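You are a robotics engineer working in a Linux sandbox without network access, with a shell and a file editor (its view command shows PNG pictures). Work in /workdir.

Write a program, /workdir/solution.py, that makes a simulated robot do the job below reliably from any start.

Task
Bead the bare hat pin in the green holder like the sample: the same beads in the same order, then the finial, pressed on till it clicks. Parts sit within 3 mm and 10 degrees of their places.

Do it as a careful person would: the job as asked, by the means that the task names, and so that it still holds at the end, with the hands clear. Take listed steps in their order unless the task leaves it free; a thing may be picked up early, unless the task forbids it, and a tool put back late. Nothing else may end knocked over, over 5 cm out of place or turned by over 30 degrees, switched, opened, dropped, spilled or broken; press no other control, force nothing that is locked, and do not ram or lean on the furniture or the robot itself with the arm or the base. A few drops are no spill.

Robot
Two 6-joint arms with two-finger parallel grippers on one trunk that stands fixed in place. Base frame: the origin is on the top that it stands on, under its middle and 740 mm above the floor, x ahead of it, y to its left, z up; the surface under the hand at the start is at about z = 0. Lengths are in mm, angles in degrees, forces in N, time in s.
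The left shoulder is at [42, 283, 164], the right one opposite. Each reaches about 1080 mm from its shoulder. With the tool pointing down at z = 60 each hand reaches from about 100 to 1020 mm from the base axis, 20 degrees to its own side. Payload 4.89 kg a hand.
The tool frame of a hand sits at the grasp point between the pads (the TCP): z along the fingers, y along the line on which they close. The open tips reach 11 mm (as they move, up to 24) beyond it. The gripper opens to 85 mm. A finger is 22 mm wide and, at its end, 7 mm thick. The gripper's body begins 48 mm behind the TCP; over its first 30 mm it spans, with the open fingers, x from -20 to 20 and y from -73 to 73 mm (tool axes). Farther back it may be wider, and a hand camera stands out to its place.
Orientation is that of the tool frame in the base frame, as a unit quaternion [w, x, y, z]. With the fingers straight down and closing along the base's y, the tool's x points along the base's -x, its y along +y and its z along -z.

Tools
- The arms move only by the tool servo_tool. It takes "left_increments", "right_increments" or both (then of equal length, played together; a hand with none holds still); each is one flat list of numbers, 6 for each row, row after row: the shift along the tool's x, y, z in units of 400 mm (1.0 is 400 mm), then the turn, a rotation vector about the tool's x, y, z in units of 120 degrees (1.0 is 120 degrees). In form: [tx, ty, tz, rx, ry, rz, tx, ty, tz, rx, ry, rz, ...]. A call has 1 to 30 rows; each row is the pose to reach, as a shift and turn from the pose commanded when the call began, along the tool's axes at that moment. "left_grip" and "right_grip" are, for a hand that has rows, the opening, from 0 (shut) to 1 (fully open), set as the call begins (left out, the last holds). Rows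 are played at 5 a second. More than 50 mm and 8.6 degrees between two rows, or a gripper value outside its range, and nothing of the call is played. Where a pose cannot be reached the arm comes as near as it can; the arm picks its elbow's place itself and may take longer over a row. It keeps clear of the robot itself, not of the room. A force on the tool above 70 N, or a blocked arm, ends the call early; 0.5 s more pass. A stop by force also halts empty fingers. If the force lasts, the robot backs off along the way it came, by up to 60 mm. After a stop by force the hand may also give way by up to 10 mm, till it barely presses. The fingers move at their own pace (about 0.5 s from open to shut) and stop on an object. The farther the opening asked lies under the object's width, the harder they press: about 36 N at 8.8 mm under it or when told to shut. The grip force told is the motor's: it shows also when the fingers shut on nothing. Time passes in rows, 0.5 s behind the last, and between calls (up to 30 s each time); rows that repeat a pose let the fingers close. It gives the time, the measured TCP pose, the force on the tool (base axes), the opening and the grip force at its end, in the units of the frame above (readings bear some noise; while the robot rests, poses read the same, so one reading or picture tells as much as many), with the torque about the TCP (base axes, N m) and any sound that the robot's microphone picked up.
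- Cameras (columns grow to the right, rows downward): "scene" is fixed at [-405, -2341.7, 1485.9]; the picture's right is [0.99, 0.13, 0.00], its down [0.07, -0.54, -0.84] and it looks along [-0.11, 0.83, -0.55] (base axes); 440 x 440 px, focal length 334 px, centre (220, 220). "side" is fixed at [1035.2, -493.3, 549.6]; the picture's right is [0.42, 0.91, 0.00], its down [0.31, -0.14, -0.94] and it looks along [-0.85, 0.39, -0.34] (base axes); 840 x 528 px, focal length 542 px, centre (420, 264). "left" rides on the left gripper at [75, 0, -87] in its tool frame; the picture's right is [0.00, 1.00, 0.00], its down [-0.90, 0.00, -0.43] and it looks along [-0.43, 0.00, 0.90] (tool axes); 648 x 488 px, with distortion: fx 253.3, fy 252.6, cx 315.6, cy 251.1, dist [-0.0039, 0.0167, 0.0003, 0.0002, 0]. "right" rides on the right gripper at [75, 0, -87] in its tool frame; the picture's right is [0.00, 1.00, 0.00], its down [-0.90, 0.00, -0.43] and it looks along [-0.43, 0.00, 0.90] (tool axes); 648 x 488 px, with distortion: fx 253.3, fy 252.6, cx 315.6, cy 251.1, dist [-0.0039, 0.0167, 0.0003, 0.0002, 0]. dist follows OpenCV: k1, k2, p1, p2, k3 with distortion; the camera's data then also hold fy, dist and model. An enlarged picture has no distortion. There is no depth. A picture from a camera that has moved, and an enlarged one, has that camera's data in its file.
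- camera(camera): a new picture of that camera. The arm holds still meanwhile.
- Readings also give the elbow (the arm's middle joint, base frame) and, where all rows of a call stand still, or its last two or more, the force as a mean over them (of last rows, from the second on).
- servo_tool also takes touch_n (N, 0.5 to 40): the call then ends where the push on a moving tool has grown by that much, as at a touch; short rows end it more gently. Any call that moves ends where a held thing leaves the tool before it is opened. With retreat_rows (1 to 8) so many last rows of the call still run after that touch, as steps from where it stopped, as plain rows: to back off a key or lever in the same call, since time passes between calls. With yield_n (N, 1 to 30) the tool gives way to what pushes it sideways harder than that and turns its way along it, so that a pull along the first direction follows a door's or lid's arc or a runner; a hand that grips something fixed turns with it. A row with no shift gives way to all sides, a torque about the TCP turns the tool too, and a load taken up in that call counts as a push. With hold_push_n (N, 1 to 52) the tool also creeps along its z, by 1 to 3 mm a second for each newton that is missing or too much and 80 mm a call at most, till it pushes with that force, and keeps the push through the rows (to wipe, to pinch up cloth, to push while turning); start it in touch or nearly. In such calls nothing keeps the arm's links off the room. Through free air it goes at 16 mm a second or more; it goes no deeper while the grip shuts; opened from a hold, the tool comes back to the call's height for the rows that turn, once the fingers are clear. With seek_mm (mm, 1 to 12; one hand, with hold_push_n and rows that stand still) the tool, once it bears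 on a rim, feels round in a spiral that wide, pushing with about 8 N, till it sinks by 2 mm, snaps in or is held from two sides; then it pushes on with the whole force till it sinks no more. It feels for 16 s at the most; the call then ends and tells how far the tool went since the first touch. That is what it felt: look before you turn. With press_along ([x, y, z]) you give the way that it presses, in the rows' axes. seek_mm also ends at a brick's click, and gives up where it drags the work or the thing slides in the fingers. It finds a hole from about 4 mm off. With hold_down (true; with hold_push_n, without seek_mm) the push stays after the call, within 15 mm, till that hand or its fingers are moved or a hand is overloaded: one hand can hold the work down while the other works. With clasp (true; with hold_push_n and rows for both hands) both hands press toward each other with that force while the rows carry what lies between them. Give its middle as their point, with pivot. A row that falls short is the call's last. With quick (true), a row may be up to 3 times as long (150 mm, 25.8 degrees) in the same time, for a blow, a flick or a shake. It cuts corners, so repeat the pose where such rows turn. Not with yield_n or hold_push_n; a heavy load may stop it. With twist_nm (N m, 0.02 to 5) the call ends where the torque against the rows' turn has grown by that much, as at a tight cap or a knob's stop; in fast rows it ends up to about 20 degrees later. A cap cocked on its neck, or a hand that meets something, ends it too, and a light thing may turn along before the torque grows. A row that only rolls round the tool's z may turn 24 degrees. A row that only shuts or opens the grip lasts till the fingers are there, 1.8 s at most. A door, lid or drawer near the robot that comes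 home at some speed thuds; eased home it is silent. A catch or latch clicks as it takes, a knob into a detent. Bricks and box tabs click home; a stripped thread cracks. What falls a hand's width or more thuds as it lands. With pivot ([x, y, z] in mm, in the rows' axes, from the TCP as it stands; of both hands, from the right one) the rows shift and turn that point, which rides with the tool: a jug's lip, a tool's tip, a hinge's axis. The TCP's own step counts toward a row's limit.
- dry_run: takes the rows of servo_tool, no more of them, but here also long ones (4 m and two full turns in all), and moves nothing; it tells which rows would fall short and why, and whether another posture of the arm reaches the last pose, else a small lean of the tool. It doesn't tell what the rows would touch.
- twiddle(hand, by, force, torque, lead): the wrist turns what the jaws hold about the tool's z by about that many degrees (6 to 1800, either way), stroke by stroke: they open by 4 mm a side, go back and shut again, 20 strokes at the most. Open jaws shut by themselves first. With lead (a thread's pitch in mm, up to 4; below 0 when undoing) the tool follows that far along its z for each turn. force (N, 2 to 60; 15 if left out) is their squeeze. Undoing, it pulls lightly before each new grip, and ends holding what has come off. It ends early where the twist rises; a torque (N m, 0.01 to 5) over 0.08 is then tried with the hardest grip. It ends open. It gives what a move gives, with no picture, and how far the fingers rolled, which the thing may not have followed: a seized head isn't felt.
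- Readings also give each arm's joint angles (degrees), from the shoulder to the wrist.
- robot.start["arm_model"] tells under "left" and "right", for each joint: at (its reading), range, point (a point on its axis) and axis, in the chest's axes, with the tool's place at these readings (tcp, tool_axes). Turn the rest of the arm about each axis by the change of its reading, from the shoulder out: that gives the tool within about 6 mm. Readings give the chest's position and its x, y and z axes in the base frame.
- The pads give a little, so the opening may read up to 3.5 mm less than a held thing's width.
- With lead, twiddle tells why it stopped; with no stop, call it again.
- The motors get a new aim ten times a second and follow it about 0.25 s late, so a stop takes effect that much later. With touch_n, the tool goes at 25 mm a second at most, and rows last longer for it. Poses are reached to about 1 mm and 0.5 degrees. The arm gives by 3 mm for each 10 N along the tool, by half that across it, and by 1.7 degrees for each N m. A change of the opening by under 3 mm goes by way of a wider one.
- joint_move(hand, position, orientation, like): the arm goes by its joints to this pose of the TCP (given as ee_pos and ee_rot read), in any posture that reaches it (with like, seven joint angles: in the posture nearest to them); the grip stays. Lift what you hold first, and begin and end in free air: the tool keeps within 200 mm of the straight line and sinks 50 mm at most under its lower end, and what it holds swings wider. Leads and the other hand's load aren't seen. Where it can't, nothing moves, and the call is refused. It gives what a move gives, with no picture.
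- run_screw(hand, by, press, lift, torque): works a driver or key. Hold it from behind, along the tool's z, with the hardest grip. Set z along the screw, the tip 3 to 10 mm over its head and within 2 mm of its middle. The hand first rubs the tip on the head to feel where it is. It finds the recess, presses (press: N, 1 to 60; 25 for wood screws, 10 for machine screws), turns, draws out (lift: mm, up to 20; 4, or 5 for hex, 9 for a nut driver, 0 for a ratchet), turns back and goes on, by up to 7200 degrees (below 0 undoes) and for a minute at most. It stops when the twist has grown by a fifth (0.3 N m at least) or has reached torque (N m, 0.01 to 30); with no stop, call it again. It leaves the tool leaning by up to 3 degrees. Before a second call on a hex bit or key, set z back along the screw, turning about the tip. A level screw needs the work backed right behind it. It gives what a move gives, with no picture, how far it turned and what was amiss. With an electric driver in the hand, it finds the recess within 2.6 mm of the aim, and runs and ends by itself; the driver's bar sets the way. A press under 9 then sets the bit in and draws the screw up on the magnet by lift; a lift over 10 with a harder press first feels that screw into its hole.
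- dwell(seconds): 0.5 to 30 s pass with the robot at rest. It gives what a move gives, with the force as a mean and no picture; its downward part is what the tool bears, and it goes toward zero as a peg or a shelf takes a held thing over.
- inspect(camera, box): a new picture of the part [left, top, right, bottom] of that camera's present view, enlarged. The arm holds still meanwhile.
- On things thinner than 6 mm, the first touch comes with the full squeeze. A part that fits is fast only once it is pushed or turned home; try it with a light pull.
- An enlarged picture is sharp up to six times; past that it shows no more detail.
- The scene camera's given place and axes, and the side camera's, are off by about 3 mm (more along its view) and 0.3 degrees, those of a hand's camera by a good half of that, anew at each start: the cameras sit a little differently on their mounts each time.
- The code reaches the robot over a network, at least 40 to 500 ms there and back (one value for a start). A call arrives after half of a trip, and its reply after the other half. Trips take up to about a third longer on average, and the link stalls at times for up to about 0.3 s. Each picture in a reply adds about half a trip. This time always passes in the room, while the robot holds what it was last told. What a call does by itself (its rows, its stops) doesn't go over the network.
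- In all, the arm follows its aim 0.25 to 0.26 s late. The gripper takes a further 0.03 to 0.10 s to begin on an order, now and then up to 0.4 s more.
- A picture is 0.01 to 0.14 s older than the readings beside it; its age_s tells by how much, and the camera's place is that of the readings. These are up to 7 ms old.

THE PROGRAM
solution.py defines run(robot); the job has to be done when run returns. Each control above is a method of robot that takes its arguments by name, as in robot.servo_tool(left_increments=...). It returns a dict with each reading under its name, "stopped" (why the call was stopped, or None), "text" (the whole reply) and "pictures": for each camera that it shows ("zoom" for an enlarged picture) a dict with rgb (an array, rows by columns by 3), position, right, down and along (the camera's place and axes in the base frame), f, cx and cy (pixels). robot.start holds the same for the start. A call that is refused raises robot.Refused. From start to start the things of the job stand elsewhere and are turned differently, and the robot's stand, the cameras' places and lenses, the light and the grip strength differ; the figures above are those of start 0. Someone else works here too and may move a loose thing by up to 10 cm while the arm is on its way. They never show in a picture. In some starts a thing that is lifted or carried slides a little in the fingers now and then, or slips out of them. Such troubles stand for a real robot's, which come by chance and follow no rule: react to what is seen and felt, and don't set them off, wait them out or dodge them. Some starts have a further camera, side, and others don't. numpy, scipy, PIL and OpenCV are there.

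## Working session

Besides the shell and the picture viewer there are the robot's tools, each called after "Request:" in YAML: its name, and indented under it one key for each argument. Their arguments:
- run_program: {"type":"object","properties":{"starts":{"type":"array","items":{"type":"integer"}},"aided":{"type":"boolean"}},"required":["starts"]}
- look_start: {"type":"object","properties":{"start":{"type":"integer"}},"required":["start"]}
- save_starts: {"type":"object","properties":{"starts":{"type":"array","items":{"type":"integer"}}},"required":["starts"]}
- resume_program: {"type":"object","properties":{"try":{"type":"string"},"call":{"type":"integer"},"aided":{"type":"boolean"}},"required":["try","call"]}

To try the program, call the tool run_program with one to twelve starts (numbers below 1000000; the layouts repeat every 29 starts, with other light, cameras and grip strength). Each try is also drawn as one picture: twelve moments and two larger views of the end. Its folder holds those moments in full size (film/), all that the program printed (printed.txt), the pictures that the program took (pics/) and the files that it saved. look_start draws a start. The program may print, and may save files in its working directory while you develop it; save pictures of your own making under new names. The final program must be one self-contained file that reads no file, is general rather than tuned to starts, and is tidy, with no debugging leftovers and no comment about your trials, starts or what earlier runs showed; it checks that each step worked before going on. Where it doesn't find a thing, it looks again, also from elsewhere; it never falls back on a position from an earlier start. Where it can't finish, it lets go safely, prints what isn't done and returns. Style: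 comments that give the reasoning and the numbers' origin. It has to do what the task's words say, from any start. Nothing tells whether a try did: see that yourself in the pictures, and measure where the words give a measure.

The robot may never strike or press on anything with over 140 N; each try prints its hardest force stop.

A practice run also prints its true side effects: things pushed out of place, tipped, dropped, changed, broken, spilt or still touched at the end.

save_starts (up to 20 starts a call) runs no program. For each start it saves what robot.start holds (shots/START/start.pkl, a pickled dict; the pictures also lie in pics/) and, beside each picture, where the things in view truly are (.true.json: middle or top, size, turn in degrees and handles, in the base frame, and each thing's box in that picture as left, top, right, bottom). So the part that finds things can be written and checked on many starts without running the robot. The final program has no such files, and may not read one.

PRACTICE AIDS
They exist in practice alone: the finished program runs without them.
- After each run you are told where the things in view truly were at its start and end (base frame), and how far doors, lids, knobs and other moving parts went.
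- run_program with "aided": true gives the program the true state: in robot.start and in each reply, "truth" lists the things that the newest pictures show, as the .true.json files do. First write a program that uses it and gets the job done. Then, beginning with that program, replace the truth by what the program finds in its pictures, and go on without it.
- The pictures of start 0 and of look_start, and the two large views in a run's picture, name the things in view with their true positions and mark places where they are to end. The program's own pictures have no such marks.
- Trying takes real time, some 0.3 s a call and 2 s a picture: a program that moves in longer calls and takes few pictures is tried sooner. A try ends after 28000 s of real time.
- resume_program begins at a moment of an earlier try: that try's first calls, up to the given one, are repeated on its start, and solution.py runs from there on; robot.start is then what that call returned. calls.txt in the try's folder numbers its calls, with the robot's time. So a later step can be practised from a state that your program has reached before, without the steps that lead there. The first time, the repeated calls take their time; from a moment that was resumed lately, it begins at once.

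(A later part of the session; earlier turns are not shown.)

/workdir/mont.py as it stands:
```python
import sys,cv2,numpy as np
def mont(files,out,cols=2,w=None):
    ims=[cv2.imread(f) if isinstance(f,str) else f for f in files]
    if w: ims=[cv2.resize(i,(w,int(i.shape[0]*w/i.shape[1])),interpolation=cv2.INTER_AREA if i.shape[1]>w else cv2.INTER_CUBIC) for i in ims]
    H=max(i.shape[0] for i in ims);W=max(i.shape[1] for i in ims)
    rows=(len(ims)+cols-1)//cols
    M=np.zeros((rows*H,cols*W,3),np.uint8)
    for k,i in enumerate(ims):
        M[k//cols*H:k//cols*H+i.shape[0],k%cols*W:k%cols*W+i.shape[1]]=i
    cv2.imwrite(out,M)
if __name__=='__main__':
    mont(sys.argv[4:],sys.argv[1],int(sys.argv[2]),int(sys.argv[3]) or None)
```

```bash
cd /workdir; sed -n 271,500p dev/p6_job.py; cat dev/u.py dev/show.py dev/ed.py
```

```text
    def pick(self, part, to_thread):
        """Take a measured part. False if the working arm has no way to."""
        arm, kind = self.arm, part.kind
        for grasp in itertools.islice(self.grasps(arm, part, to_thread), 6):
            back = grasp.p - APPROACH * grasp.R[:, 2]
            self.failed.append((arm.side, grasp.p, grasp.R))      # till it has worked
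            arm.grip(grasp.opening)
            if self.travel(back, grasp.R) and arm.reaches([(grasp.p, grasp.R)]):
                break
        else:
            return False
        note('grasp', arm.side, kind.name, round(grasp.cost, 2), 'z', grasp.R[:, 2], 'y', grasp.R[:, 1], 'at', grasp.R.T @ (part.centre - grasp.p), round(grasp.opening, 1))  #DBG
        # One more look, from this very posture: the part may have been moved meanwhile.
        patch = aimed(arm.look(part.centre, 20), part.centre, kind.radius + 6, 6.0)
        shift = np.r_[refine(lambda x: [(kind.shape, part.centre + [*x, 0], part.R, patch)], (2, 2), (2, 1.4, 1, 0.6, 0.4)), 0]
        seen = Part(kind, part.centre + shift, part.R, measured=True)
        note('   confirm', shift, np.round(seen.edge_shares(patch, 0.35)[:2], 2), round(seen.colour_share(patch), 2))  #DBG
        if seen.edge_shares(patch, 0.35)[0] < 0.42 or seen.colour_share(patch) < 0.25:
            self.room.clear(part.centre)
            raise Trouble(f'the {kind.name} is no longer where it was')
        p = grasp.p + shift
        if not arm.feel(p, 4.0):
            if np.linalg.norm(arm.p - p) > 2.0:
                arm.move(back, step=10)
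                raise Trouble(f'the hand met something on its way to the {kind.name}')
            arm.move(arm.aim[0] + 0.8 * UP)     # a fingertip is on the bench: free it to close
        arm.grip(grasp.width - 9)
        note('   gripped', arm.width, arm.p - p, arm.force)  #DBG
        if abs(arm.width - grasp.width + 1) > 3:
            arm.grip(grasp.opening)
            arm.move(back, step=10)
            raise Trouble(f'the fingers did not close on the {kind.name} as they should')
        # The pads have pushed it to the middle between them.
        self.load = Load(kind, arm.R.T @ (seen.centre - arm.p) * [1, 0, 1], arm.R.T @ part.R, grasp)
        self.room.clear(part.centre)
        self.failed.pop()
        arm.feel(arm.aim[0] + LIFT * UP, 10.0)
        arm.move(back + LIFT * UP, step=15)
        self.check_hold()
        return True

    def put_down(self):
        """Set the held part down as it lay, on the nearest spot with room all round."""
        arm, load = self.arm, self.load
        kind, grasp = load.kind, load.grasp
        spots = GRID[::10, ::10].reshape(-1, 3)
        spots = spots[(spots[:, 0] > 150) & (spots[:, 0] < 560) & (np.abs(spots[:, 1]) < 300)]
        spots = spots[clearance(spots[:, None] + 10 * UP, 0, self.solids(), 50) > 45]
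        spots = spots[np.argsort(np.linalg.norm(spots - arm.p, axis=1))[:40]]
        height = 0.3 - (kind.corners @ (grasp.R @ load.attitude)[2]).min()
        for place, yaw in itertools.product(spots + height * UP, (0.0, -45.0, 45.0, -90.0, 90.0)):
            R = turn(UP, yaw) @ grasp.R
            p = place - R @ load.middle
            way = [p + up * UP for up in (4, 15, APPROACH)]
            if arm.pose_gaps(way, R, grasp.opening, self.solids()).min() > 1 and self.travel(way[-1], R):
                self.check_hold()
                arm.feel(p - 3.0 * UP, 3.0)
                arm.grip(grasp.opening)
                self.load, part = None, Part(kind, place, R @ load.attitude)
                note('   put down', place, arm.p - p)  #DBG
                self.room.put(part)
                self.leads.append(part)
                arm.move(way[-1], step=10)
                return
        raise Trouble(f'there is no free place for the {kind.name}')

    def fetch(self, part):
        """Take a part so that it can be threaded. True if that is done; where the part lies too
        close to something, move it or its neighbour to a free place first, and return False."""
        room = self.room
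        for other in [other for other in room.parts if np.linalg.norm(other.centre - part.centre) < 40]:
            if not other.measured:
                self.measure(other)
        movable = [other for other in room.parts if other.measured and other.kind in self.order + [FINIAL]
                   and 0 < np.linalg.norm(other.centre - part.centre) < 40]
        for thing, to_thread in [(part, True), (part, False)] + [(other, False) for other in movable]:
            for arm in (self.arm, self.other(self.arm)):
                if next(self.grasps(arm, thing, to_thread), None) is None:
                    continue
                if arm is not self.arm:     # the two arms' readings differ by a millimetre or two
                    self.use(arm)
                    self.leads.append(part)
                    return False
                if self.pick(thing, to_thread):
                    if thing is not part:
                        self.leads.append(part)
                    if not to_thread:
                        self.put_down()
                    return to_thread
        raise Trouble(f'neither hand can get at the {part.kind.name}')

    def line_up(self):
        """Bring the held part near the pin, and see in one picture where both it and the tip are.
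        Returns the tool's pose with the hole right on the tip, and how far down it may go."""
        arm, room, load = self.arm, self.room, self.load
        kind = load.kind
        for _ in range(4):
            for R, lowest in plan_threading(arm, room, load, self.solids())[:6]:
                p = standoff(arm, room, load, R, self.solids())
                if p is not None and self.travel(p, R):
                    break
            else:
                raise Trouble(f'the {kind.name} cannot be brought over the pin as it is held')
            self.check_hold()
            view = arm.look((room.tip + p + R @ load.middle) / 2, 26)
            part, edges = in_fingers(Part(kind, arm.p + arm.R @ load.middle, arm.R @ load.attitude), arm.R[:, 1], view)
            seen, share = find_tip(view, room.tip, 3.0)
            tip = view.at_height(view.project(seen), room.tip[2]) if share > 0.6 else room.tip
            before = load.middle  #DBG
            if edges > 0.35:
                # It may have slid, most likely downward. Across the line of sight the picture is
                # good to 0.15 mm; along it only the part's size speaks, to 3.5 mm.
                load.doubt = load.doubt + np.diag([0.5, 0.2, 0.5]) ** 2 + np.outer(1.5 * R[2], 1.5 * R[2])
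                rows = upright_to(unit(view.position - part.centre)).T @ arm.R
                load.correct(rows, rows @ (arm.R.T @ (part.centre - arm.p) - load.middle), (0.15, 0.15, 3.5))
                load.attitude = arm.R.T @ part.R
            note('   in hand', load.middle - before, 'free', arm.R.T @ (part.centre - arm.p) - before, 'tilt', round(angle(R @ load.hole(), UP), 1), 'edges', round(edges, 2), 'tip', tip - room.tip, round(share, 2), 'lowest', lowest)  #DBG
            if edges > 0.35 and angle(R @ load.hole(), UP) < 3.5:      # more uses up the play of a 20 mm hole
                return tip - R @ load.middle + kind.height / 2 * (R @ load.hole()), R, TIP + kind.height / 2 - lowest
        raise Trouble(f'the {kind.name} is not clearly seen in the fingers')

    def lower(self, p, way):
        """From above p, where the held part meets the tip, down the pin. True if it went on."""
        arm, arm.clicked = self.arm, False
        entered = arm.feel(p + 7 * UP, 4.0) and arm.feel(p - 5 * UP, 4.0, 1.5)
        if self.load.kind.bead:
            if entered:
                arm.feel(p - way * UP, 4.0)
            return p[2] - arm.p[2] > 8      # from there on it slides down by itself
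        # The finial clicks under 10 N. The arm gives 3 mm for each 10 N, so aim that much lower.
        for force in (10.0, 20.0):
            if not arm.clicked and p[2] - arm.p[2] > 3:
                arm.feel(p - (way + 2 + 0.3 * force) * UP, force, 1.0)
        return arm.clicked

    def thread(self):
        """Put the held part on the pin and let go; the finial is pressed on first."""
        arm, load = self.arm, self.load
        # The tip finds a hole from 1.6 mm off (the finial's from 1.2). After three misses, feel
        # about: first toward and away from the camera, which it judges least well.
        for aside in [(0, 0)] * 3 + [(1.2, 0), (-1.2, 0), (0, 1.2), (0, -1.2), (2.4, 0), (-2.4, 0)]:
            p, R, way = self.line_up()
            across = unit(R[:, 1] * [1, 1, 0])
            p = p + aside[0] * np.cross(across, UP) + aside[1] * across
            done = self.lower(p, way)
            note('   lowered', done, arm.p - p, 'of', way, arm.force, arm.width)  #DBG
            if done:
                break
            # Where the tip stopped the part tells how high that sits in the fingers.
            load.correct(R[2:], p[2:] - arm.p[2:], [0.8])
            self.rise(max(p[2], arm.p[2]) + 8)
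            self.check_hold()
        else:
            raise Trouble(f'the {load.kind.name} did not go onto the pin')
        arm.grip(load.kind.width + 10)
        self.load = None
        self.rise(p[2] + (20 if load.kind.bead else 45))

    def rise(self, z):
        if self.arm.move(np.r_[self.arm.aim[0][:2], z], step=12):
            raise Trouble('the hand could not rise from the pin')

    def is_on(self, kind):
        """Whether a look (or up to three) shows such a part in its place on the pin."""
        room = self.room
        base = room.on_pin(room.stack_top() if kind.bead else FINIAL_SEAT)
        centre, directions = base + kind.height / 2 * UP, np.arange(0.0, 360, 20)
        for slant in (40, 55, 65):
            view = self.view(centre, 30, heading(directions, slant), (200, 250, 300), room.sample() + MAST)
            if view is None:
                continue
            if bead_on_pin(view, base) is kind if kind.bead else finial_at(view, centre):
                return True
            directions = directions[angle(heading(directions), (view.position - centre) * [1, 1, 0]) > 35]
        return False

    def add(self, kind):
        """One part onto the pin, with new tries after a mishap."""
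        near, trouble = None, 'it kept getting away'
        for _ in range(8):
            at_pin = False
            try:
                part = self.find(kind, near)
                near = part.centre
                if self.fetch(part):
                    near, at_pin = (part.centre + self.room.tip) / 2, True
                    self.thread()
            except Missing:
                raise
            except Trouble as error:
                trouble = error
                note('TROUBLE', error)  #DBG
            if self.holding():
                self.put_down()
            elif at_pin and self.is_on(kind):
                self.room.stack.append(kind)
                return
            self.load = None
        raise Trouble(f'the {kind.name} is not on the pin after eight tries ({trouble})')

    def do(self):
        self.survey()
        self.order = self.read_sample()
        for kind in self.order + [FINIAL]:
            self.add(kind)

    def finish(self):
        """Leave nothing in the hand, and stand back."""
        if self.holding():
            self.put_down()
        if self.travel(np.array([330, -60, 480]) - TOOL_DOWN @ CAMERA_AT, TOOL_DOWN): self.arm.enlarge([0, 0, 648, 488])  #DBG
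        self.park()


def run(robot):
    job = Job(robot)
    for step in (job.do, job.finish):
        try:
            step()
        except (Trouble, robot.Refused) as trouble:
            done = ', '.join(kind.name for kind in job.room.stack) or 'nothing'
            print(f'Not done: {trouble}. On the pin: {done}.')
    note('END', [kind.name for kind in job.room.stack])  #DBG
import pickle,numpy as np,cv2,sys,glob,json
sys.path.insert(0,'/workdir'); sys.path.insert(0,'/workdir/dev')
from mont import mont
np.set_printoptions(precision=2,suppress=True,linewidth=170)
def ld(f): return pickle.load(open(f,'rb'))
def ray(p,u,v):
    d=p['along']+p['right']*(u-p['cx'])/p['f']+p['down']*(v-p['cy'])/p.get('fy',p['f']); return d/np.linalg.norm(d)
def hit(p,u,v,n,P):
    d=ray(p,u,v);n=np.array(n,float); return p['position']+d*((np.array(P)-p['position'])@n)/(d@n)
def load_run(d,View):
    L=ld(d+'/log.pkl')
    F=sorted(glob.glob(d+'/pics/*_zoom.png')); assert len(F)==len(L['log']),(len(F),len(L['log']))
    for e,f in zip(L['log'],F):
        e['view']=View(*e['cam'],cv2.imread(f)[...,::-1].copy())
    return L
def bgr(v): return np.ascontiguousarray(v.rgb[...,::-1])

def crop(v,P,r=18,n=180,img=None):
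    c=v.project(np.asarray(P,float)); k=v.scale(np.asarray(P,float))*r/(n/2)
    return cv2.warpAffine(bgr(v) if img is None else img,np.array([[k,0,c[0]-n/2*k],[0,k,c[1]-n/2*k]]),(n,n),flags=cv2.WARP_INVERSE_MAP|cv2.INTER_LINEAR)

def load_kept(d,lib):
    K=ld(d+'/kept.pkl'); F=sorted(glob.glob(d+'/pics/*_zoom.png')); assert len(F)==len(K),(len(F),len(K))
    for e,f in zip(K,F):
        e['file']=f
    return K
def view_of(e,lib,mount=None):
    return lib.View(*e['cam'],cv2.imread(e['file'])[...,::-1].copy()).remounted(e['mount'] if mount is None else mount)
# show.py run idx... : montage of kept pictures (1-based as in log)
from u import *
import lib
d='/workdir/runs/'+sys.argv[1]; K=load_kept(d,lib)
ims=[]
for i in sys.argv[2:]:
    im=cv2.resize(cv2.imread(K[int(i)-1]['file']),(432,325),interpolation=cv2.INTER_AREA); cv2.putText(im,i,(5,20),0,0.7,(0,255,255),2); ims.append(im)
while len(ims)%3: ims.append(ims[0]*0)
cv2.imwrite('/tmp/m.png',np.vstack([np.hstack(ims[k:k+3]) for k in range(0,len(ims),3)]))
def sub(path, a, b, n=1):
    path='/workdir/dev/'+path
    s=open(path).read()
    assert s.count(a)>=1, (path, a)
    open(path,'w').write(s.replace(a,b) if n==0 else s.replace(a,b,n))
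def between(path, a, b, new):
    path='/workdir/dev/'+path
    s=open(path).read()
    i=s.index(a); j=s.index(b,i+1) if b else len(s)
    open(path,'w').write(s[:i]+new+s[j:])
```

```bash
cd /workdir; ls runs | tail -20; for s in 37 44 47; do echo == $s; grep -v 'play \|on pin\|  tip\|spot' runs/015_start$s/log.txt | head -30; cat runs/015_start$s/printed.txt | tail -3; done; for s in 35 36 39 50 51 53 57; do echo == $s; grep 'TROUBLE\|lowered False\|put down\|END' runs/015_start$s/log.txt; done
```

```text
011_start0
012_start0
013_start0
013_start1
013_start4
014_start0
014_start1
014_start4
015_start31
015_start32
015_start35
015_start36
015_start37
015_start39
015_start44
015_start47
015_start50
015_start51
015_start53
015_start57
== 37
[8 5s]    slab (90, 60, 8) [251.02 -10.82   4.  ] 91 0.35
[8 9s]    slab (110, 60, 40) [ 247.8  -466.09   20.  ] 0 0.33
[8 9s]    slab (110, 60, 40) [ 406.82 -164.52   20.  ] 64 0.28
[8 12s]    slab (170, 120, 10) [ 239.92 -210.4     5.  ] 90 0.72
[8 13s]    slab (170, 120, 10) [251.06 184.9    5.  ] 92 0.7
[16 16s] calibrated [-0.15 -0.39  0.31 -0.14 -0.03 -0.03 -0.78 -0.16 -0.35] [0.08 0.05 0.04 0.11 0.22 0.07 0.08 0.14]
[17 32s] END []
Not done: the sample's beads could not be read. On the pin: nothing.
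Not done: the right arm has no free way to stand back. On the pin: nothing.
== 44
[8 5s]    slab (90, 60, 8) [200.73 -12.02   4.  ] 91 0.41
[8 9s]    slab (110, 60, 40) [ 227.29 -497.15   20.  ] 90 0.33
[8 9s]    slab (110, 60, 40) [379.62 -89.91  20.  ] 79 0.31
[8 9s]    slab (110, 60, 40) [ 136.19 -496.58   20.  ] 86 0.29
[8 13s]    slab (170, 120, 10) [ 189.84 -211.11    5.  ] 90 0.72
[8 13s]    slab (170, 120, 10) [214.01 191.74   5.  ] 67 0.69
[16 17s] calibrated [-0.32  1.92  1.86  0.22 -0.    0.04 -0.68  0.84  0.29] [0.04 0.13 0.21 0.1  0.07 0.14 0.26 0.09]
[17 32s] sample []
[18 32s] sample []
[19 33s] END []
Not done: the sample's beads could not be read. On the pin: nothing.
Not done: the right arm has no free way to stand back. On the pin: nothing.
== 47
[8 5s]    slab (90, 60, 8) [199.94 -59.17   4.  ] 91 0.48
[8 9s]    slab (110, 60, 40) [284.04 -36.37  20.  ] 92 0.52
[8 12s]    slab (170, 120, 10) [190.7  140.32   5.  ] 90 0.71
[8 12s]    slab (170, 120, 10) [ 177.78 -212.23    5.  ] 71 0.71
[16 16s] calibrated [ 0.54 -0.95  2.22 -0.12 -0.1  -0.06  1.04 -1.45  0.05] [0.17 0.09 0.12 0.16 0.11 0.07 0.04 0.18]
[17 31s] sample []
[18 31s] sample []
[19 31s] sample []
[20 31s] sample []
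[21 31s] sample []
[22 31s] END []
Not done: the sample's beads could not be read. On the pin: nothing.
== 35
[52 74s]    lowered False [ 1.5  -0.14 -0.89] of 8.5 [ 0.3 -0.3  0.4] 17.0
[55 76s] END ['gold wheel bead', 'teal barrel bead', 'white round bead', 'pink cube bead', 'purple faceted bead', 'gold wheel bead', 'finial']
== 36
[54 70s] TROUBLE neither hand can get at the gold wheel bead
[62 82s] TROUBLE neither hand can get at the gold wheel bead
[67 90s] TROUBLE neither hand can get at the gold wheel bead
[73 100s] TROUBLE neither hand can get at the gold wheel bead
[90 116s] END ['gold wheel bead', 'teal barrel bead', 'white round bead', 'pink cube bead', 'purple faceted bead', 'gold wheel bead', 'finial']
== 39
[28 42s]    put down [ 420.   -100.      8.69] [ 0.17  0.41 -1.18]
[64 78s] END ['gold wheel bead', 'teal barrel bead', 'white round bead', 'pink cube bead', 'purple faceted bead', 'gold wheel bead', 'finial']
== 50
[64 75s] END ['gold wheel bead', 'teal barrel bead', 'white round bead', 'pink cube bead', 'purple faceted bead', 'gold wheel bead', 'finial']
== 51
[54 64s] END ['gold wheel bead', 'teal barrel bead', 'white round bead', 'pink cube bead', 'purple faceted bead', 'gold wheel bead', 'finial']
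== 53
[56 72s] END ['gold wheel bead', 'teal barrel bead', 'white round bead', 'pink cube bead', 'purple faceted bead', 'gold wheel bead', 'finial']
== 57
[57 73s] END ['gold wheel bead', 'teal barrel bead', 'white round bead', 'pink cube bead', 'purple faceted bead', 'gold wheel bead', 'finial']
```

```bash
cd /workdir; cat dev/fake.py; ls shots/0; python3 - <<'E'
import json,glob
for s in range(29):
    T={}
    for f in glob.glob(f'shots/{s}/**/*.true.json',recursive=True):
        j=json.load(open(f))
        if s==0 and not T: print(type(j), str(j)[:600])
        break
E
```

```text
from u import *
import lib
from lib import Rotation
def truth_of(s):
    T={}
    for f in glob.glob(f'/workdir/shots/{s}/pics/*.true.json'):
        for t in json.load(open(f))['things']:
            if 'size' in t: T[(t['name'],tuple(t['centre']))]=t
    return list(T.values())
class Fake:
    class Refused(Exception): pass
    def __init__(self,s,truth=None):
        self.start=ld(f'/workdir/shots/{s}/start.pkl'); self.start['truth']=truth or truth_of(s)
        self.ch={k:lib.Chain(self.start,k) for k in('left','right')}
        self.pose={k:(np.array(self.start[k+'_ee_pos']),lib.TOOL_DOWN) for k in self.ch}
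        self.w={k:85. for k in self.ch}; self.rows=0; self.calls=0; self.pics=0
    def rep(self):
        r=dict(stopped=None,text='')
        for k,(p,R) in self.pose.items():
            x,y,z,w=Rotation.from_matrix(R).as_quat()
            q=self.ch[k].inverse(p,R)[0]; assert not np.isnan(q).any(),(k,p)
            r.update({k+'_ee_pos':list(p),k+'_ee_rot':[w,x,y,z],k+'_joint angles':list(np.insert(q,2,0)),k+'_grip_width':self.w[k],k+'_force':[0,0,0]})
        return r
    def servo_tool(self,**kw):
        self.calls+=1
        for k in self.ch:
            if k+'_increments' in kw:
                rows=np.reshape(kw[k+'_increments'],(-1,6)); p0,R0=self.pose[k]; self.rows+=len(rows); assert len(rows)<=30
                for r in rows:
                    p,R=p0+R0@r[:3]*400,R0@Rotation.from_rotvec(np.radians(r[3:]*120)).as_matrix()
                    assert np.linalg.norm(p-self.pose[k][0])<=50 and np.linalg.norm(lib.turn_between(R,self.pose[k][1]))<=8.6
                    self.pose[k]=(p,R)
            if k+'_grip' in kw: self.w[k]=kw[k+'_grip']*85
        return self.rep()
    def inspect(self,camera,box):
        self.pics+=1
        p,R=self.pose[camera]; A=R@lib.CAMERA_AXES; s=648/(box[2]-box[0])
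        return dict(pictures=dict(zoom=dict(position=p+R@lib.CAMERA_AT,right=A[:,0],down=A[:,1],along=A[:,2],f=253.3*s,cx=(315.6-box[0])*s,cy=(251.1-box[1])*s,rgb=np.zeros((488,648,3),np.uint8))))
    def camera(self,camera): return {}
pics
start.pkl
<class 'dict'> {'time_s': 0.0, 'things': [{'name': 'gold wheel bead', 'centre': [244.0, -116.0, 5.0], 'size': [18.0, 18.0, 10.0], 'yaw': 151.0, 'tilt': 0, 'foot_top_z': [0.0, 10.0], 'box': [422, 373, 432, 382]}, {'name': 'teal barrel bead', 'centre': [252.0, -316.0, 20.0], 'size': [17.0, 17.0, 20.0], 'yaw': -137.0, 'tilt': 0, 'foot_top_z': [10.0, 30.0], 'box': [318, 391, 328, 405]}, {'name': 'white round bead', 'centre': [249.0, 234.0, 9.0], 'size': [20.0, 20.0, 18.0], 'yaw': -53.0, 'tilt': 0, 'foot_top_z': [0.0, 18.0], 'box': [573, 335, 583, 345]}, {'name': 'purple faceted bead', 'centre': [53.0, 132.0, 7.0
```

```bash
cd /workdir; sed -n '/^\[5[0-9] /,/^\[8[0-9] /p' runs/015_start36/log.txt | grep -v 'play \|on pin\|  tip\|spot' | head -70;  grep -v 'play \|on pin\|  tip\|spot' runs/015_start36/log.txt | tail -50
```

```text
[50 66s]    confirm [-0.07 -0.33  0.  ] [0.83 0.89] 0.76
[50 66s]    gripped 18.9 [-0.13  0.28 -0.16] [1.3 0.5 0.1]
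[51 67s]    in hand [0.23 0.04 0.97] free [0.92 0.06 0.04] tilt 0.6 edges 0.76 tip [-0.01 -0.23  0.  ] 0.96 lowest 161.5
[51 67s]    lowered True [  0.23  -0.28 -32.45] of 32.5 [-1.1 -0.2  0.3] 18.9
[53 68s]    measure gold wheel bead 1 [ 428.43 -165.6     8.73] 50 [0.86 0.83 0.7 ]
[54 70s]    measure gold wheel bead 2 [ 428.27 -165.55    9.05] 50 [0.84 0.77 0.79]
[54 70s] TROUBLE neither hand can get at the gold wheel bead
[55 71s]    measure gold wheel bead 1 [ 353.75 -228.93   19.92] 46 [0.44 0.39 0.74]
[56 73s]    measure gold wheel bead 2 [ 354.09 -227.85   18.37] 57 [0.39 0.32 0.84]
[60 79s]    measure gold wheel bead 1 [ 427.36 -164.85    8.06] 54 [0.83 0.93 0.76]
[61 80s]    measure gold wheel bead 2 [ 427.76 -166.24    8.86] 59 [0.63 0.   0.66]
[62 82s]    measure gold wheel bead 3 [ 427.57 -165.52    8.28] 47 [0.61 0.89 0.51]
[62 82s] TROUBLE neither hand can get at the gold wheel bead
[66 88s]    measure gold wheel bead 1 [ 427.46 -165.06   10.87] 60 [0.68 0.66 0.3 ]
[67 90s]    measure gold wheel bead 2 [ 428.1  -165.49    9.19] 51 [0.8  0.78 0.58]
[67 90s] TROUBLE neither hand can get at the gold wheel bead
[71 97s]    measure gold wheel bead 1 [ 428.54 -165.54    9.88] 54 [0.8  0.92 0.76]
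[72 98s]    measure gold wheel bead 2 [ 427.91 -166.04    8.66] 59 [0.62 0.   0.64]
[73 100s]    measure gold wheel bead 3 [ 427.8  -166.39    8.39] 59 [0.64 0.63 0.51]
[73 100s] TROUBLE neither hand can get at the gold wheel bead
[77 106s]    measure gold wheel bead 1 [ 428.18 -164.96   10.13] 55 [0.74 0.65 0.31]
[78 107s]    measure gold wheel bead 2 [ 428.13 -165.22    9.51] 51 [0.78 0.76 0.56]
[78 108s] grasp right gold wheel bead 3.5 z [ 0.45  0.27 -0.85] y [ 0.75 -0.62  0.2 ] at [-7.5   0.   20.48] 21.4
[79 108s]    confirm [-0.13 -0.42  0.  ] [0.87 0.86] 0.81
[79 108s]    gripped 16.9 [0.31 0.38 0.34] [ 0.2 -0.6  0.6]
[80 109s]    in hand [ 1.48  0.22 -0.04] free [1.43 0.28 0.06] tilt 4.5 edges 0.68 tip [-0.17 -0.66  0.  ] 0.86 lowest 173.5
[33 46s]    in hand [0.34 0.02 1.49] free [1.22 0.05 0.31] tilt 0.2 edges 0.83 tip [ 0.01 -0.26  0.  ] 0.95 lowest 129.5
[33 46s]    lowered True [ -0.53  -0.34 -66.68] of 66.5 [-0.3 -1.3 -0.3] 20.0
[43 57s]    measure pink cube bead 1 [263.3   22.47   9.11] 1 [0.83 0.82 0.89]
[44 59s]    measure pink cube bead 2 [263.22  21.63   7.63] 0 [0.81 0.87 0.94]
[44 60s] grasp right pink cube bead 0.29 z [ 0.  0. -1.] y [0.43 0.9  0.  ] at [ 0.    0.   18.52] 26.0
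[45 60s]    confirm [ 0.2  -0.21  0.  ] [0.88 0.91] 0.91
[45 60s]    gripped 16.0 [-0.62 -0.22  0.14] [-0.7  0.2  0.3]
[46 61s]    in hand [0.41 0.1  2.44] free [0.02 0.12 3.06] tilt 1.4 edges 0.82 tip [ 0.13 -0.19  0.  ] 0.85 lowest 146.5
[46 61s]    lowered True [  0.03   0.23 -48.22] of 48.5 [0.3 0.7 0.2] 16.0
[48 63s]    measure purple faceted bead 1 [390.25  63.37   8.05] 0 [0.84 0.84 0.81]
[49 65s]    measure purple faceted bead 2 [391.    63.16   6.84] 0 [0.83 0.86 0.86]
[49 66s] grasp right purple faceted bead 0.39 z [ 0.  0. -1.] y [1.   0.07 0.  ] at [ 0.    0.   18.42] 29.1
[50 66s]    confirm [-0.07 -0.33  0.  ] [0.83 0.89] 0.76
[50 66s]    gripped 18.9 [-0.13  0.28 -0.16] [1.3 0.5 0.1]
[51 67s]    in hand [0.23 0.04 0.97] free [0.92 0.06 0.04] tilt 0.6 edges 0.76 tip [-0.01 -0.23  0.  ] 0.96 lowest 161.5
[51 67s]    lowered True [  0.23  -0.28 -32.45] of 32.5 [-1.1 -0.2  0.3] 18.9
[53 68s]    measure gold wheel bead 1 [ 428.43 -165.6     8.73] 50 [0.86 0.83 0.7 ]
[54 70s]    measure gold wheel bead 2 [ 428.27 -165.55    9.05] 50 [0.84 0.77 0.79]
[54 70s] TROUBLE neither hand can get at the gold wheel bead
[55 71s]    measure gold wheel bead 1 [ 353.75 -228.93   19.92] 46 [0.44 0.39 0.74]
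[56 73s]    measure gold wheel bead 2 [ 354.09 -227.85   18.37] 57 [0.39 0.32 0.84]
[60 79s]    measure gold wheel bead 1 [ 427.36 -164.85    8.06] 54 [0.83 0.93 0.76]
[61 80s]    measure gold wheel bead 2 [ 427.76 -166.24    8.86] 59 [0.63 0.   0.66]
[62 82s]    measure gold wheel bead 3 [ 427.57 -165.52    8.28] 47 [0.61 0.89 0.51]
[62 82s] TROUBLE neither hand can get at the gold wheel bead
[66 88s]    measure gold wheel bead 1 [ 427.46 -165.06   10.87] 60 [0.68 0.66 0.3 ]
[67 90s]    measure gold wheel bead 2 [ 428.1  -165.49    9.19] 51 [0.8  0.78 0.58]
[67 90s] TROUBLE neither hand can get at the gold wheel bead
[71 97s]    measure gold wheel bead 1 [ 428.54 -165.54    9.88] 54 [0.8  0.92 0.76]
[72 98s]    measure gold wheel bead 2 [ 427.91 -166.04    8.66] 59 [0.62 0.   0.64]
[73 100s]    measure gold wheel bead 3 [ 427.8  -166.39    8.39] 59 [0.64 0.63 0.51]
[73 100s] TROUBLE neither hand can get at the gold wheel bead
[77 106s]    measure gold wheel bead 1 [ 428.18 -164.96   10.13] 55 [0.74 0.65 0.31]
[78 107s]    measure gold wheel bead 2 [ 428.13 -165.22    9.51] 51 [0.78 0.76 0.56]
[78 108s] grasp right gold wheel bead 3.5 z [ 0.45  0.27 -0.85] y [ 0.75 -0.62  0.2 ] at [-7.5   0.   20.48] 21.4
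[79 108s]    confirm [-0.13 -0.42  0.  ] [0.87 0.86] 0.81
[79 108s]    gripped 16.9 [0.31 0.38 0.34] [ 0.2 -0.6  0.6]
[80 109s]    in hand [ 1.48  0.22 -0.04] free [1.43 0.28 0.06] tilt 4.5 edges 0.68 tip [-0.17 -0.66  0.  ] 0.86 lowest 173.5
[81 110s]    in hand [-0.07 -0.    0.01] free [-0.19 -0.    0.18] tilt 0.8 edges 0.7 tip [-0.09 -0.87  0.  ] 0.97 lowest 173.5
[81 110s]    lowered True [  0.14  -0.28 -18.62] of 18.5 [0.6 0.2 0.6] 16.9
[83 111s]    measure finial 1 [ 433.19 -160.44   10.61] 102 [0.28 0.   1.  ]
[84 112s]    measure finial 1 [259.03  21.19  12.96] 30 [0.04 0.   1.  ]
[85 113s]    measure finial 1 [453.92  59.64  13.48] 1 [0.75 0.   1.  ]
[86 114s]    measure finial 2 [454.24  59.64  13.11] 1 [0.78 0.   1.  ]
[86 115s] grasp right finial 0.14 z [ 0.  0. -1.] y [1.   0.02 0.  ] at [ 0.    0.   12.49] 27.0
[87 115s]    confirm [0.16 0.07 0.  ] [0.87 0.  ] 1.0
[87 115s]    gripped 16.9 [-0.3   0.19 -0.3 ] [-1.   0.2  0.6]
[88 116s]    in hand [0.24 0.08 1.06] free [ 1.07  0.11 -0.01] tilt 1.2 edges 0.84 tip [ 0.1  -0.65  0.  ] 0.93 lowest 191.5
[88 116s]    lowered True [ 0.23  0.55 -8.56] of 8.5 [-0.4  0.6  0.6] 16.9
[90 116s] END ['gold wheel bead', 'teal barrel bead', 'white round bead', 'pink cube bead', 'purple faceted bead', 'gold wheel bead', 'finial']
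```

```bash
cd /workdir/dev; python3 show.py 015_start47 1 2 3 4 5 6 7 8 17
```

```text
(no output)
```

View /tmp/m.png

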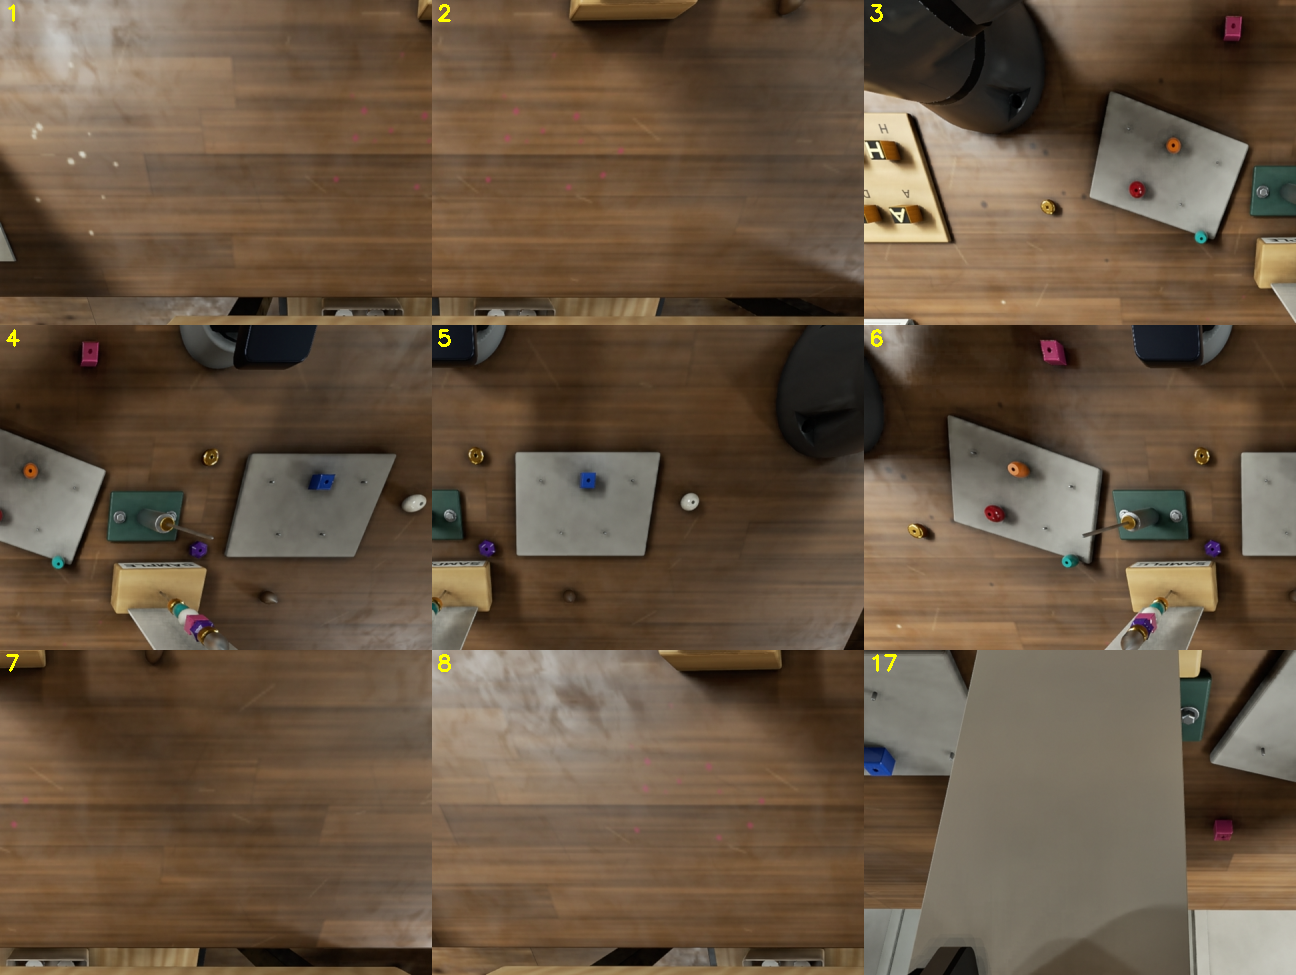

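```bash
cd /workdir/dev; python3 show.py 015_start36 1 2 53 54 78 79; cp /tmp/m.png /tmp/m1.png; head -12 ../runs/015_start36/log.txt | grep -v play; grep slab ../runs/015_start36/log.txt; cat ev_near.py
```

```text
[8 5s]    slab (90, 60, 8) [352.24 -12.33   4.  ] 91 0.43
[8 9s]    slab (110, 60, 40) [537.31 -95.06  20.  ] 75 0.41
[8 9s]    slab (110, 60, 40) [ 342.5  -496.54   20.  ] 89 0.31
[8 9s]    slab (110, 60, 40) [ 289.66 -495.95   20.  ] 90 0.31
[8 10s]    slab (110, 60, 40) [ 393.31 -496.44   20.  ] 88 0.25
[8 13s]    slab (170, 120, 10) [341.62 187.18   5.  ] 90 0.73
[8 5s]    slab (90, 60, 8) [352.24 -12.33   4.  ] 91 0.43
[8 9s]    slab (110, 60, 40) [537.31 -95.06  20.  ] 75 0.41
[8 9s]    slab (110, 60, 40) [ 342.5  -496.54   20.  ] 89 0.31
[8 9s]    slab (110, 60, 40) [ 289.66 -495.95   20.  ] 90 0.31
[8 10s]    slab (110, 60, 40) [ 393.31 -496.44   20.  ] 88 0.25
[8 13s]    slab (170, 120, 10) [341.62 187.18   5.  ] 90 0.73
[8 13s]    slab (170, 120, 10) [ 381.18 -243.77    5.  ] 60 0.69
from fake import *
import time
from lib import *
s=int(sys.argv[1]); kind=(BEADS+[FINIAL])[int(sys.argv[2])]; n=int(sys.argv[3])
f=Fake(s); job=Job(f); room=job.room
T=truth_of(s)
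pin=[t for t in T if t['name']=='bare hat pin'][0]; sm=[t for t in T if t['name']=='sample hat pin'][0]
room.tip=np.r_[pin['centre'][:2],187.]; room.plate=Box(np.r_[pin['centre'][:2],4],90,PLATE[0])
print(pin['centre'],sm)
room.foot=Box(np.r_[sm['centre'][:2],20],sm.get('turn',sm.get('yaw',-90)),FOOT[0])
room.stack=[BEADS[k] for k in (0,1,2,3,4,0)][:n]
for a in job.arms: a.tip=room.tip
job.arms[1].q=PARKED
for r in (22,30,38,46,54,62,75):
    row=[]
    for az in range(0,360,30):
        c=room.tip*[1,1,0]+r*heading(az); g=room.ground(c)
        part=Part(kind,c+(g+kind.height/2)*UP,turn(UP,7.),True)
        if clearance(part.centre[None,None],kind.width/2,room.bolts()+([room.plate] if not g else []))[0]<0 and not g or clearance(part.centre[None,None],kind.width/2,room.bolts(30))[0]<0: row.append('   x   '); continue
        o=''
        for arm in job.arms:
            gr=next(job.grasps(arm,part,True),None)
            o+=f'{gr.cost:3.1f}' if gr else ' . '
            o+='/' if arm is job.arms[0] else ''
        row.append(o)
    print(r,'  '.join(row),flush=True)
```

View /tmp/m1.png

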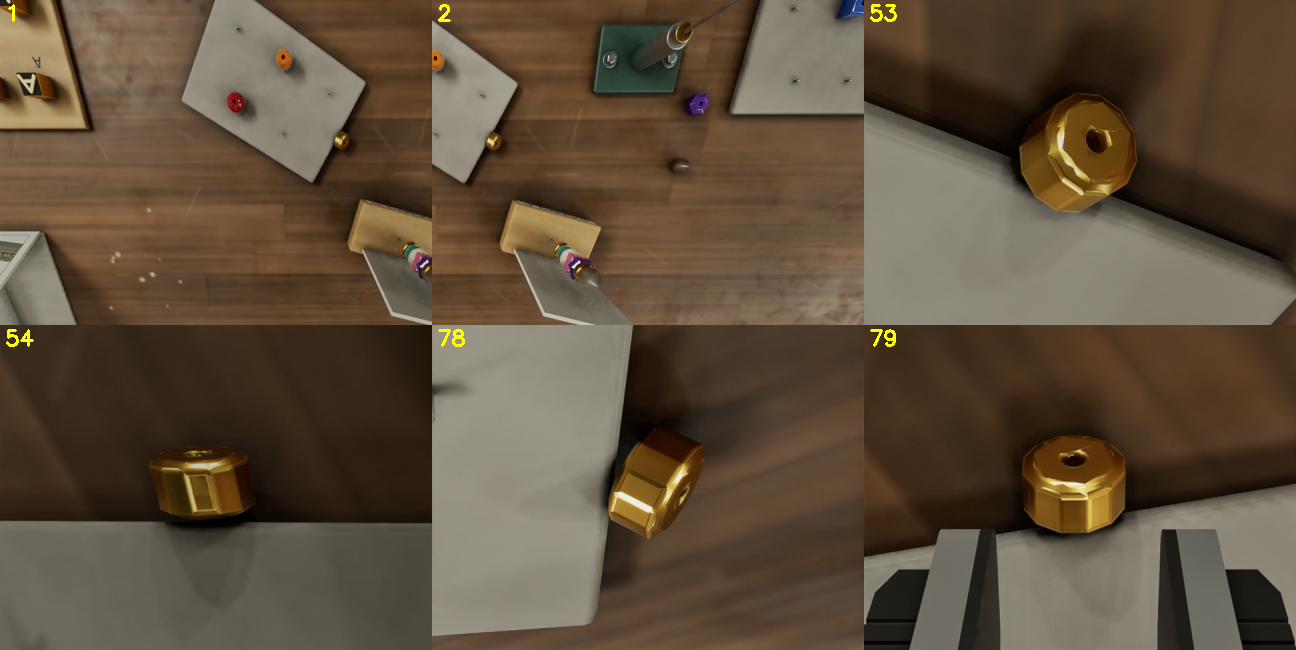

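```bash
cd /workdir; ls runs/015_start36 | head -20; grep -h 'sample' runs/01[45]_start*/log.txt | cut -c1-140; grep -h 'slab (110' runs/01[45]_start*/log.txt; sed -n '/^\[33 /,/^\[43 /p' runs/015_start36/log.txt | grep -v 'play' | cut -c1-200; grep 'spot pink' runs/015_start36/log.txt
```

```text
calls.txt
film
film.png
kept.pkl
log.txt
pics
printed.txt
solution.py
[25 34s] sample ['gold wheel bead', 'teal barrel bead', 'white round bead', 'pink cube bead', 'purple faceted bead', 'gold wheel bead']
[26 34s] sample ['gold wheel bead', 'teal barrel bead', 'white round bead', 'pink cube bead', 'purple faceted bead', 'gold wheel bead']
[17 33s] sample ['gold wheel bead', 'teal barrel bead', 'white round bead', 'pink cube bead', 'purple faceted bead', 'gold wheel bead']
[18 33s] sample ['gold wheel bead', 'teal barrel bead', 'white round bead', 'pink cube bead', 'purple faceted bead', 'gold wheel bead']
[17 33s] sample ['gold wheel bead', 'teal barrel bead', 'white round bead', 'pink cube bead', 'purple faceted bead', 'gold wheel bead']
[18 33s] sample ['gold wheel bead', 'teal barrel bead', 'white round bead', 'pink cube bead', 'purple faceted bead', 'gold wheel bead']
[17 32s] sample ['gold wheel bead', 'teal barrel bead', 'white round bead', 'pink cube bead', 'purple faceted bead', 'gold wheel bead']
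[18 32s] sample ['gold wheel bead', 'teal barrel bead', 'white round bead', 'pink cube bead', 'purple faceted bead', 'gold wheel bead']
[17 30s] sample ['gold wheel bead', 'teal barrel bead', 'white round bead', 'pink cube bead', 'purple faceted bead', 'gold wheel bead']
[18 31s] sample ['gold wheel bead', 'teal barrel bead', 'white round bead', 'pink cube bead', 'purple faceted bead', 'gold wheel bead']
[17 31s] sample ['gold wheel bead', 'teal barrel bead', 'white round bead', 'pink cube bead', 'purple faceted bead', 'gold wheel bead']
[18 31s] sample ['gold wheel bead', 'teal barrel bead', 'white round bead', 'pink cube bead', 'purple faceted bead', 'gold wheel bead']
[17 31s] sample ['gold wheel bead', 'teal barrel bead', 'white round bead', 'pink cube bead', 'purple faceted bead', 'gold wheel bead']
[18 32s] sample ['gold wheel bead', 'teal barrel bead', 'white round bead', 'pink cube bead', 'purple faceted bead', 'gold wheel bead']
[17 32s] sample ['gold wheel bead', 'teal barrel bead', 'white round bead', 'pink cube bead', 'purple faceted bead', 'gold wheel bead']
[18 33s] sample ['gold wheel bead', 'teal barrel bead', 'white round bead', 'pink cube bead', 'purple faceted bead', 'gold wheel bead']
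[17 32s] sample []
[18 32s] sample []
[17 31s] sample []
[18 31s] sample []
[19 31s] sample []
[20 31s] sample []
[21 31s] sample []
[17 33s] sample ['gold wheel bead', 'teal barrel bead', 'white round bead', 'pink cube bead', 'purple faceted bead', 'gold wheel bead']
[18 33s] sample ['gold wheel bead', 'teal barrel bead', 'white round bead', 'pink cube bead', 'purple faceted bead', 'gold wheel bead']
[17 30s] sample ['gold wheel bead', 'teal barrel bead', 'white round bead', 'pink cube bead', 'purple faceted bead', 'gold wheel bead']
[18 30s] sample ['gold wheel bead', 'teal barrel bead', 'white round bead', 'pink cube bead', 'purple faceted bead', 'gold wheel bead']
[17 33s] sample ['gold wheel bead', 'teal barrel bead', 'white round bead', 'pink cube bead', 'purple faceted bead', 'gold wheel bead']
[18 33s] sample ['gold wheel bead', 'teal barrel bead', 'white round bead', 'pink cube bead', 'purple faceted bead', 'gold wheel bead']
[17 32s] sample ['gold wheel bead', 'teal barrel bead', 'white round bead', 'pink cube bead', 'purple faceted bead', 'gold wheel bead']
[18 32s] sample ['gold wheel bead', 'teal barrel bead', 'white round bead', 'pink cube bead', 'purple faceted bead', 'gold wheel bead']
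[8 12s]    slab (110, 60, 40) [415.95 -66.23  20.  ] 111 0.3
[8 12s]    slab (110, 60, 40) [372.43 -34.08  20.  ] 72 0.43
[8 12s]    slab (110, 60, 40) [ 251.66 -504.66   20.  ] 0 0.2
[8 12s]    slab (110, 60, 40) [ 467.67 -158.76   20.  ] 112 0.36
[8 9s]    slab (110, 60, 40) [ 509.04 -200.35   20.  ] 113 0.42
[8 10s]    slab (110, 60, 40) [ 419.56 -199.61   20.  ] 90 0.35
[8 9s]    slab (110, 60, 40) [465.42 -48.58  20.  ] 83 0.38
[8 9s]    slab (110, 60, 40) [537.31 -95.06  20.  ] 75 0.41
[8 9s]    slab (110, 60, 40) [ 342.5  -496.54   20.  ] 89 0.31
[8 9s]    slab (110, 60, 40) [ 289.66 -495.95   20.  ] 90 0.31
[8 10s]    slab (110, 60, 40) [ 393.31 -496.44   20.  ] 88 0.25
[8 9s]    slab (110, 60, 40) [ 247.8  -466.09   20.  ] 0 0.33
[8 9s]    slab (110, 60, 40) [ 406.82 -164.52   20.  ] 64 0.28
[8 10s]    slab (110, 60, 40) [ 521.66 -174.66   20.  ] 70 0.48
[8 9s]    slab (110, 60, 40) [ 227.29 -497.15   20.  ] 90 0.33
[8 9s]    slab (110, 60, 40) [379.62 -89.91  20.  ] 79 0.31
[8 9s]    slab (110, 60, 40) [ 136.19 -496.58   20.  ] 86 0.29
[8 9s]    slab (110, 60, 40) [284.04 -36.37  20.  ] 92 0.52
[8 10s]    slab (110, 60, 40) [ 465.45 -216.82   20.  ] 89 0.47
[8 9s]    slab (110, 60, 40) [465.49 -96.43  20.  ] 58 0.39
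[8 10s]    slab (110, 60, 40) [521.1  -39.46  20.  ] 130 0.45
[8 10s]    slab (110, 60, 40) [ 366.7  -490.21   20.  ] 174 0.21
[8 9s]    slab (110, 60, 40) [515.19 -83.12  20.  ] 97 0.46
[33 46s]    in hand [0.34 0.02 1.49] free [1.22 0.05 0.31] tilt 0.2 edges 0.83 tip [ 0.01 -0.26  0.  ] 0.95 lowest 129.5
[33 46s]    lowered True [ -0.53  -0.34 -66.68] of 66.5 [-0.3 -1.3 -0.3] 20.0
[34 46s]    on pin 119.51616103134143 [0.   0.   0.52 0.   0.   0.   0.   0.  ]
[42 51s]    spot gold wheel bead [(0.61, [355.0, -228.0, 21.0]), (0.34, [429.0, -166.0, 9.0]), (0.18, [534.0, -28.0, 7.0])]
[42 51s]    spot teal barrel bead []
[42 53s]    spot white round bead [(0.18, [361.0, -215.0, 12.0]), (0.17, [428.0, -166.0, 9.0]), (0.14, [463.0, -202.0, 9.0])]
[42 53s]    spot pink cube bead [(0.41, [264.0, 21.0, 8.0])]
[42 54s]    spot purple faceted bead [(0.77, [391.0, 63.0, 9.0])]
[42 54s]    spot red round bead [(0.59, [393.0, -283.0, 19.0])]
[42 54s]    spot orange barrel bead [(0.66, [355.0, -228.0, 22.0])]
[42 55s]    spot blue cube bead [(0.78, [312.0, 189.0, 18.0])]
[43 57s]    measure pink cube bead 1 [263.3   22.47   9.11] 1 [0.83 0.82 0.89]
[16 23s]    spot pink cube bead [(0.44, [265.0, 22.0, 9.0])]
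[42 53s]    spot pink cube bead [(0.41, [264.0, 21.0, 8.0])]
[59 77s]    spot pink cube bead []
[65 87s]    spot pink cube bead []
[70 95s]    spot pink cube bead []
[76 104s]    spot pink cube bead []
```

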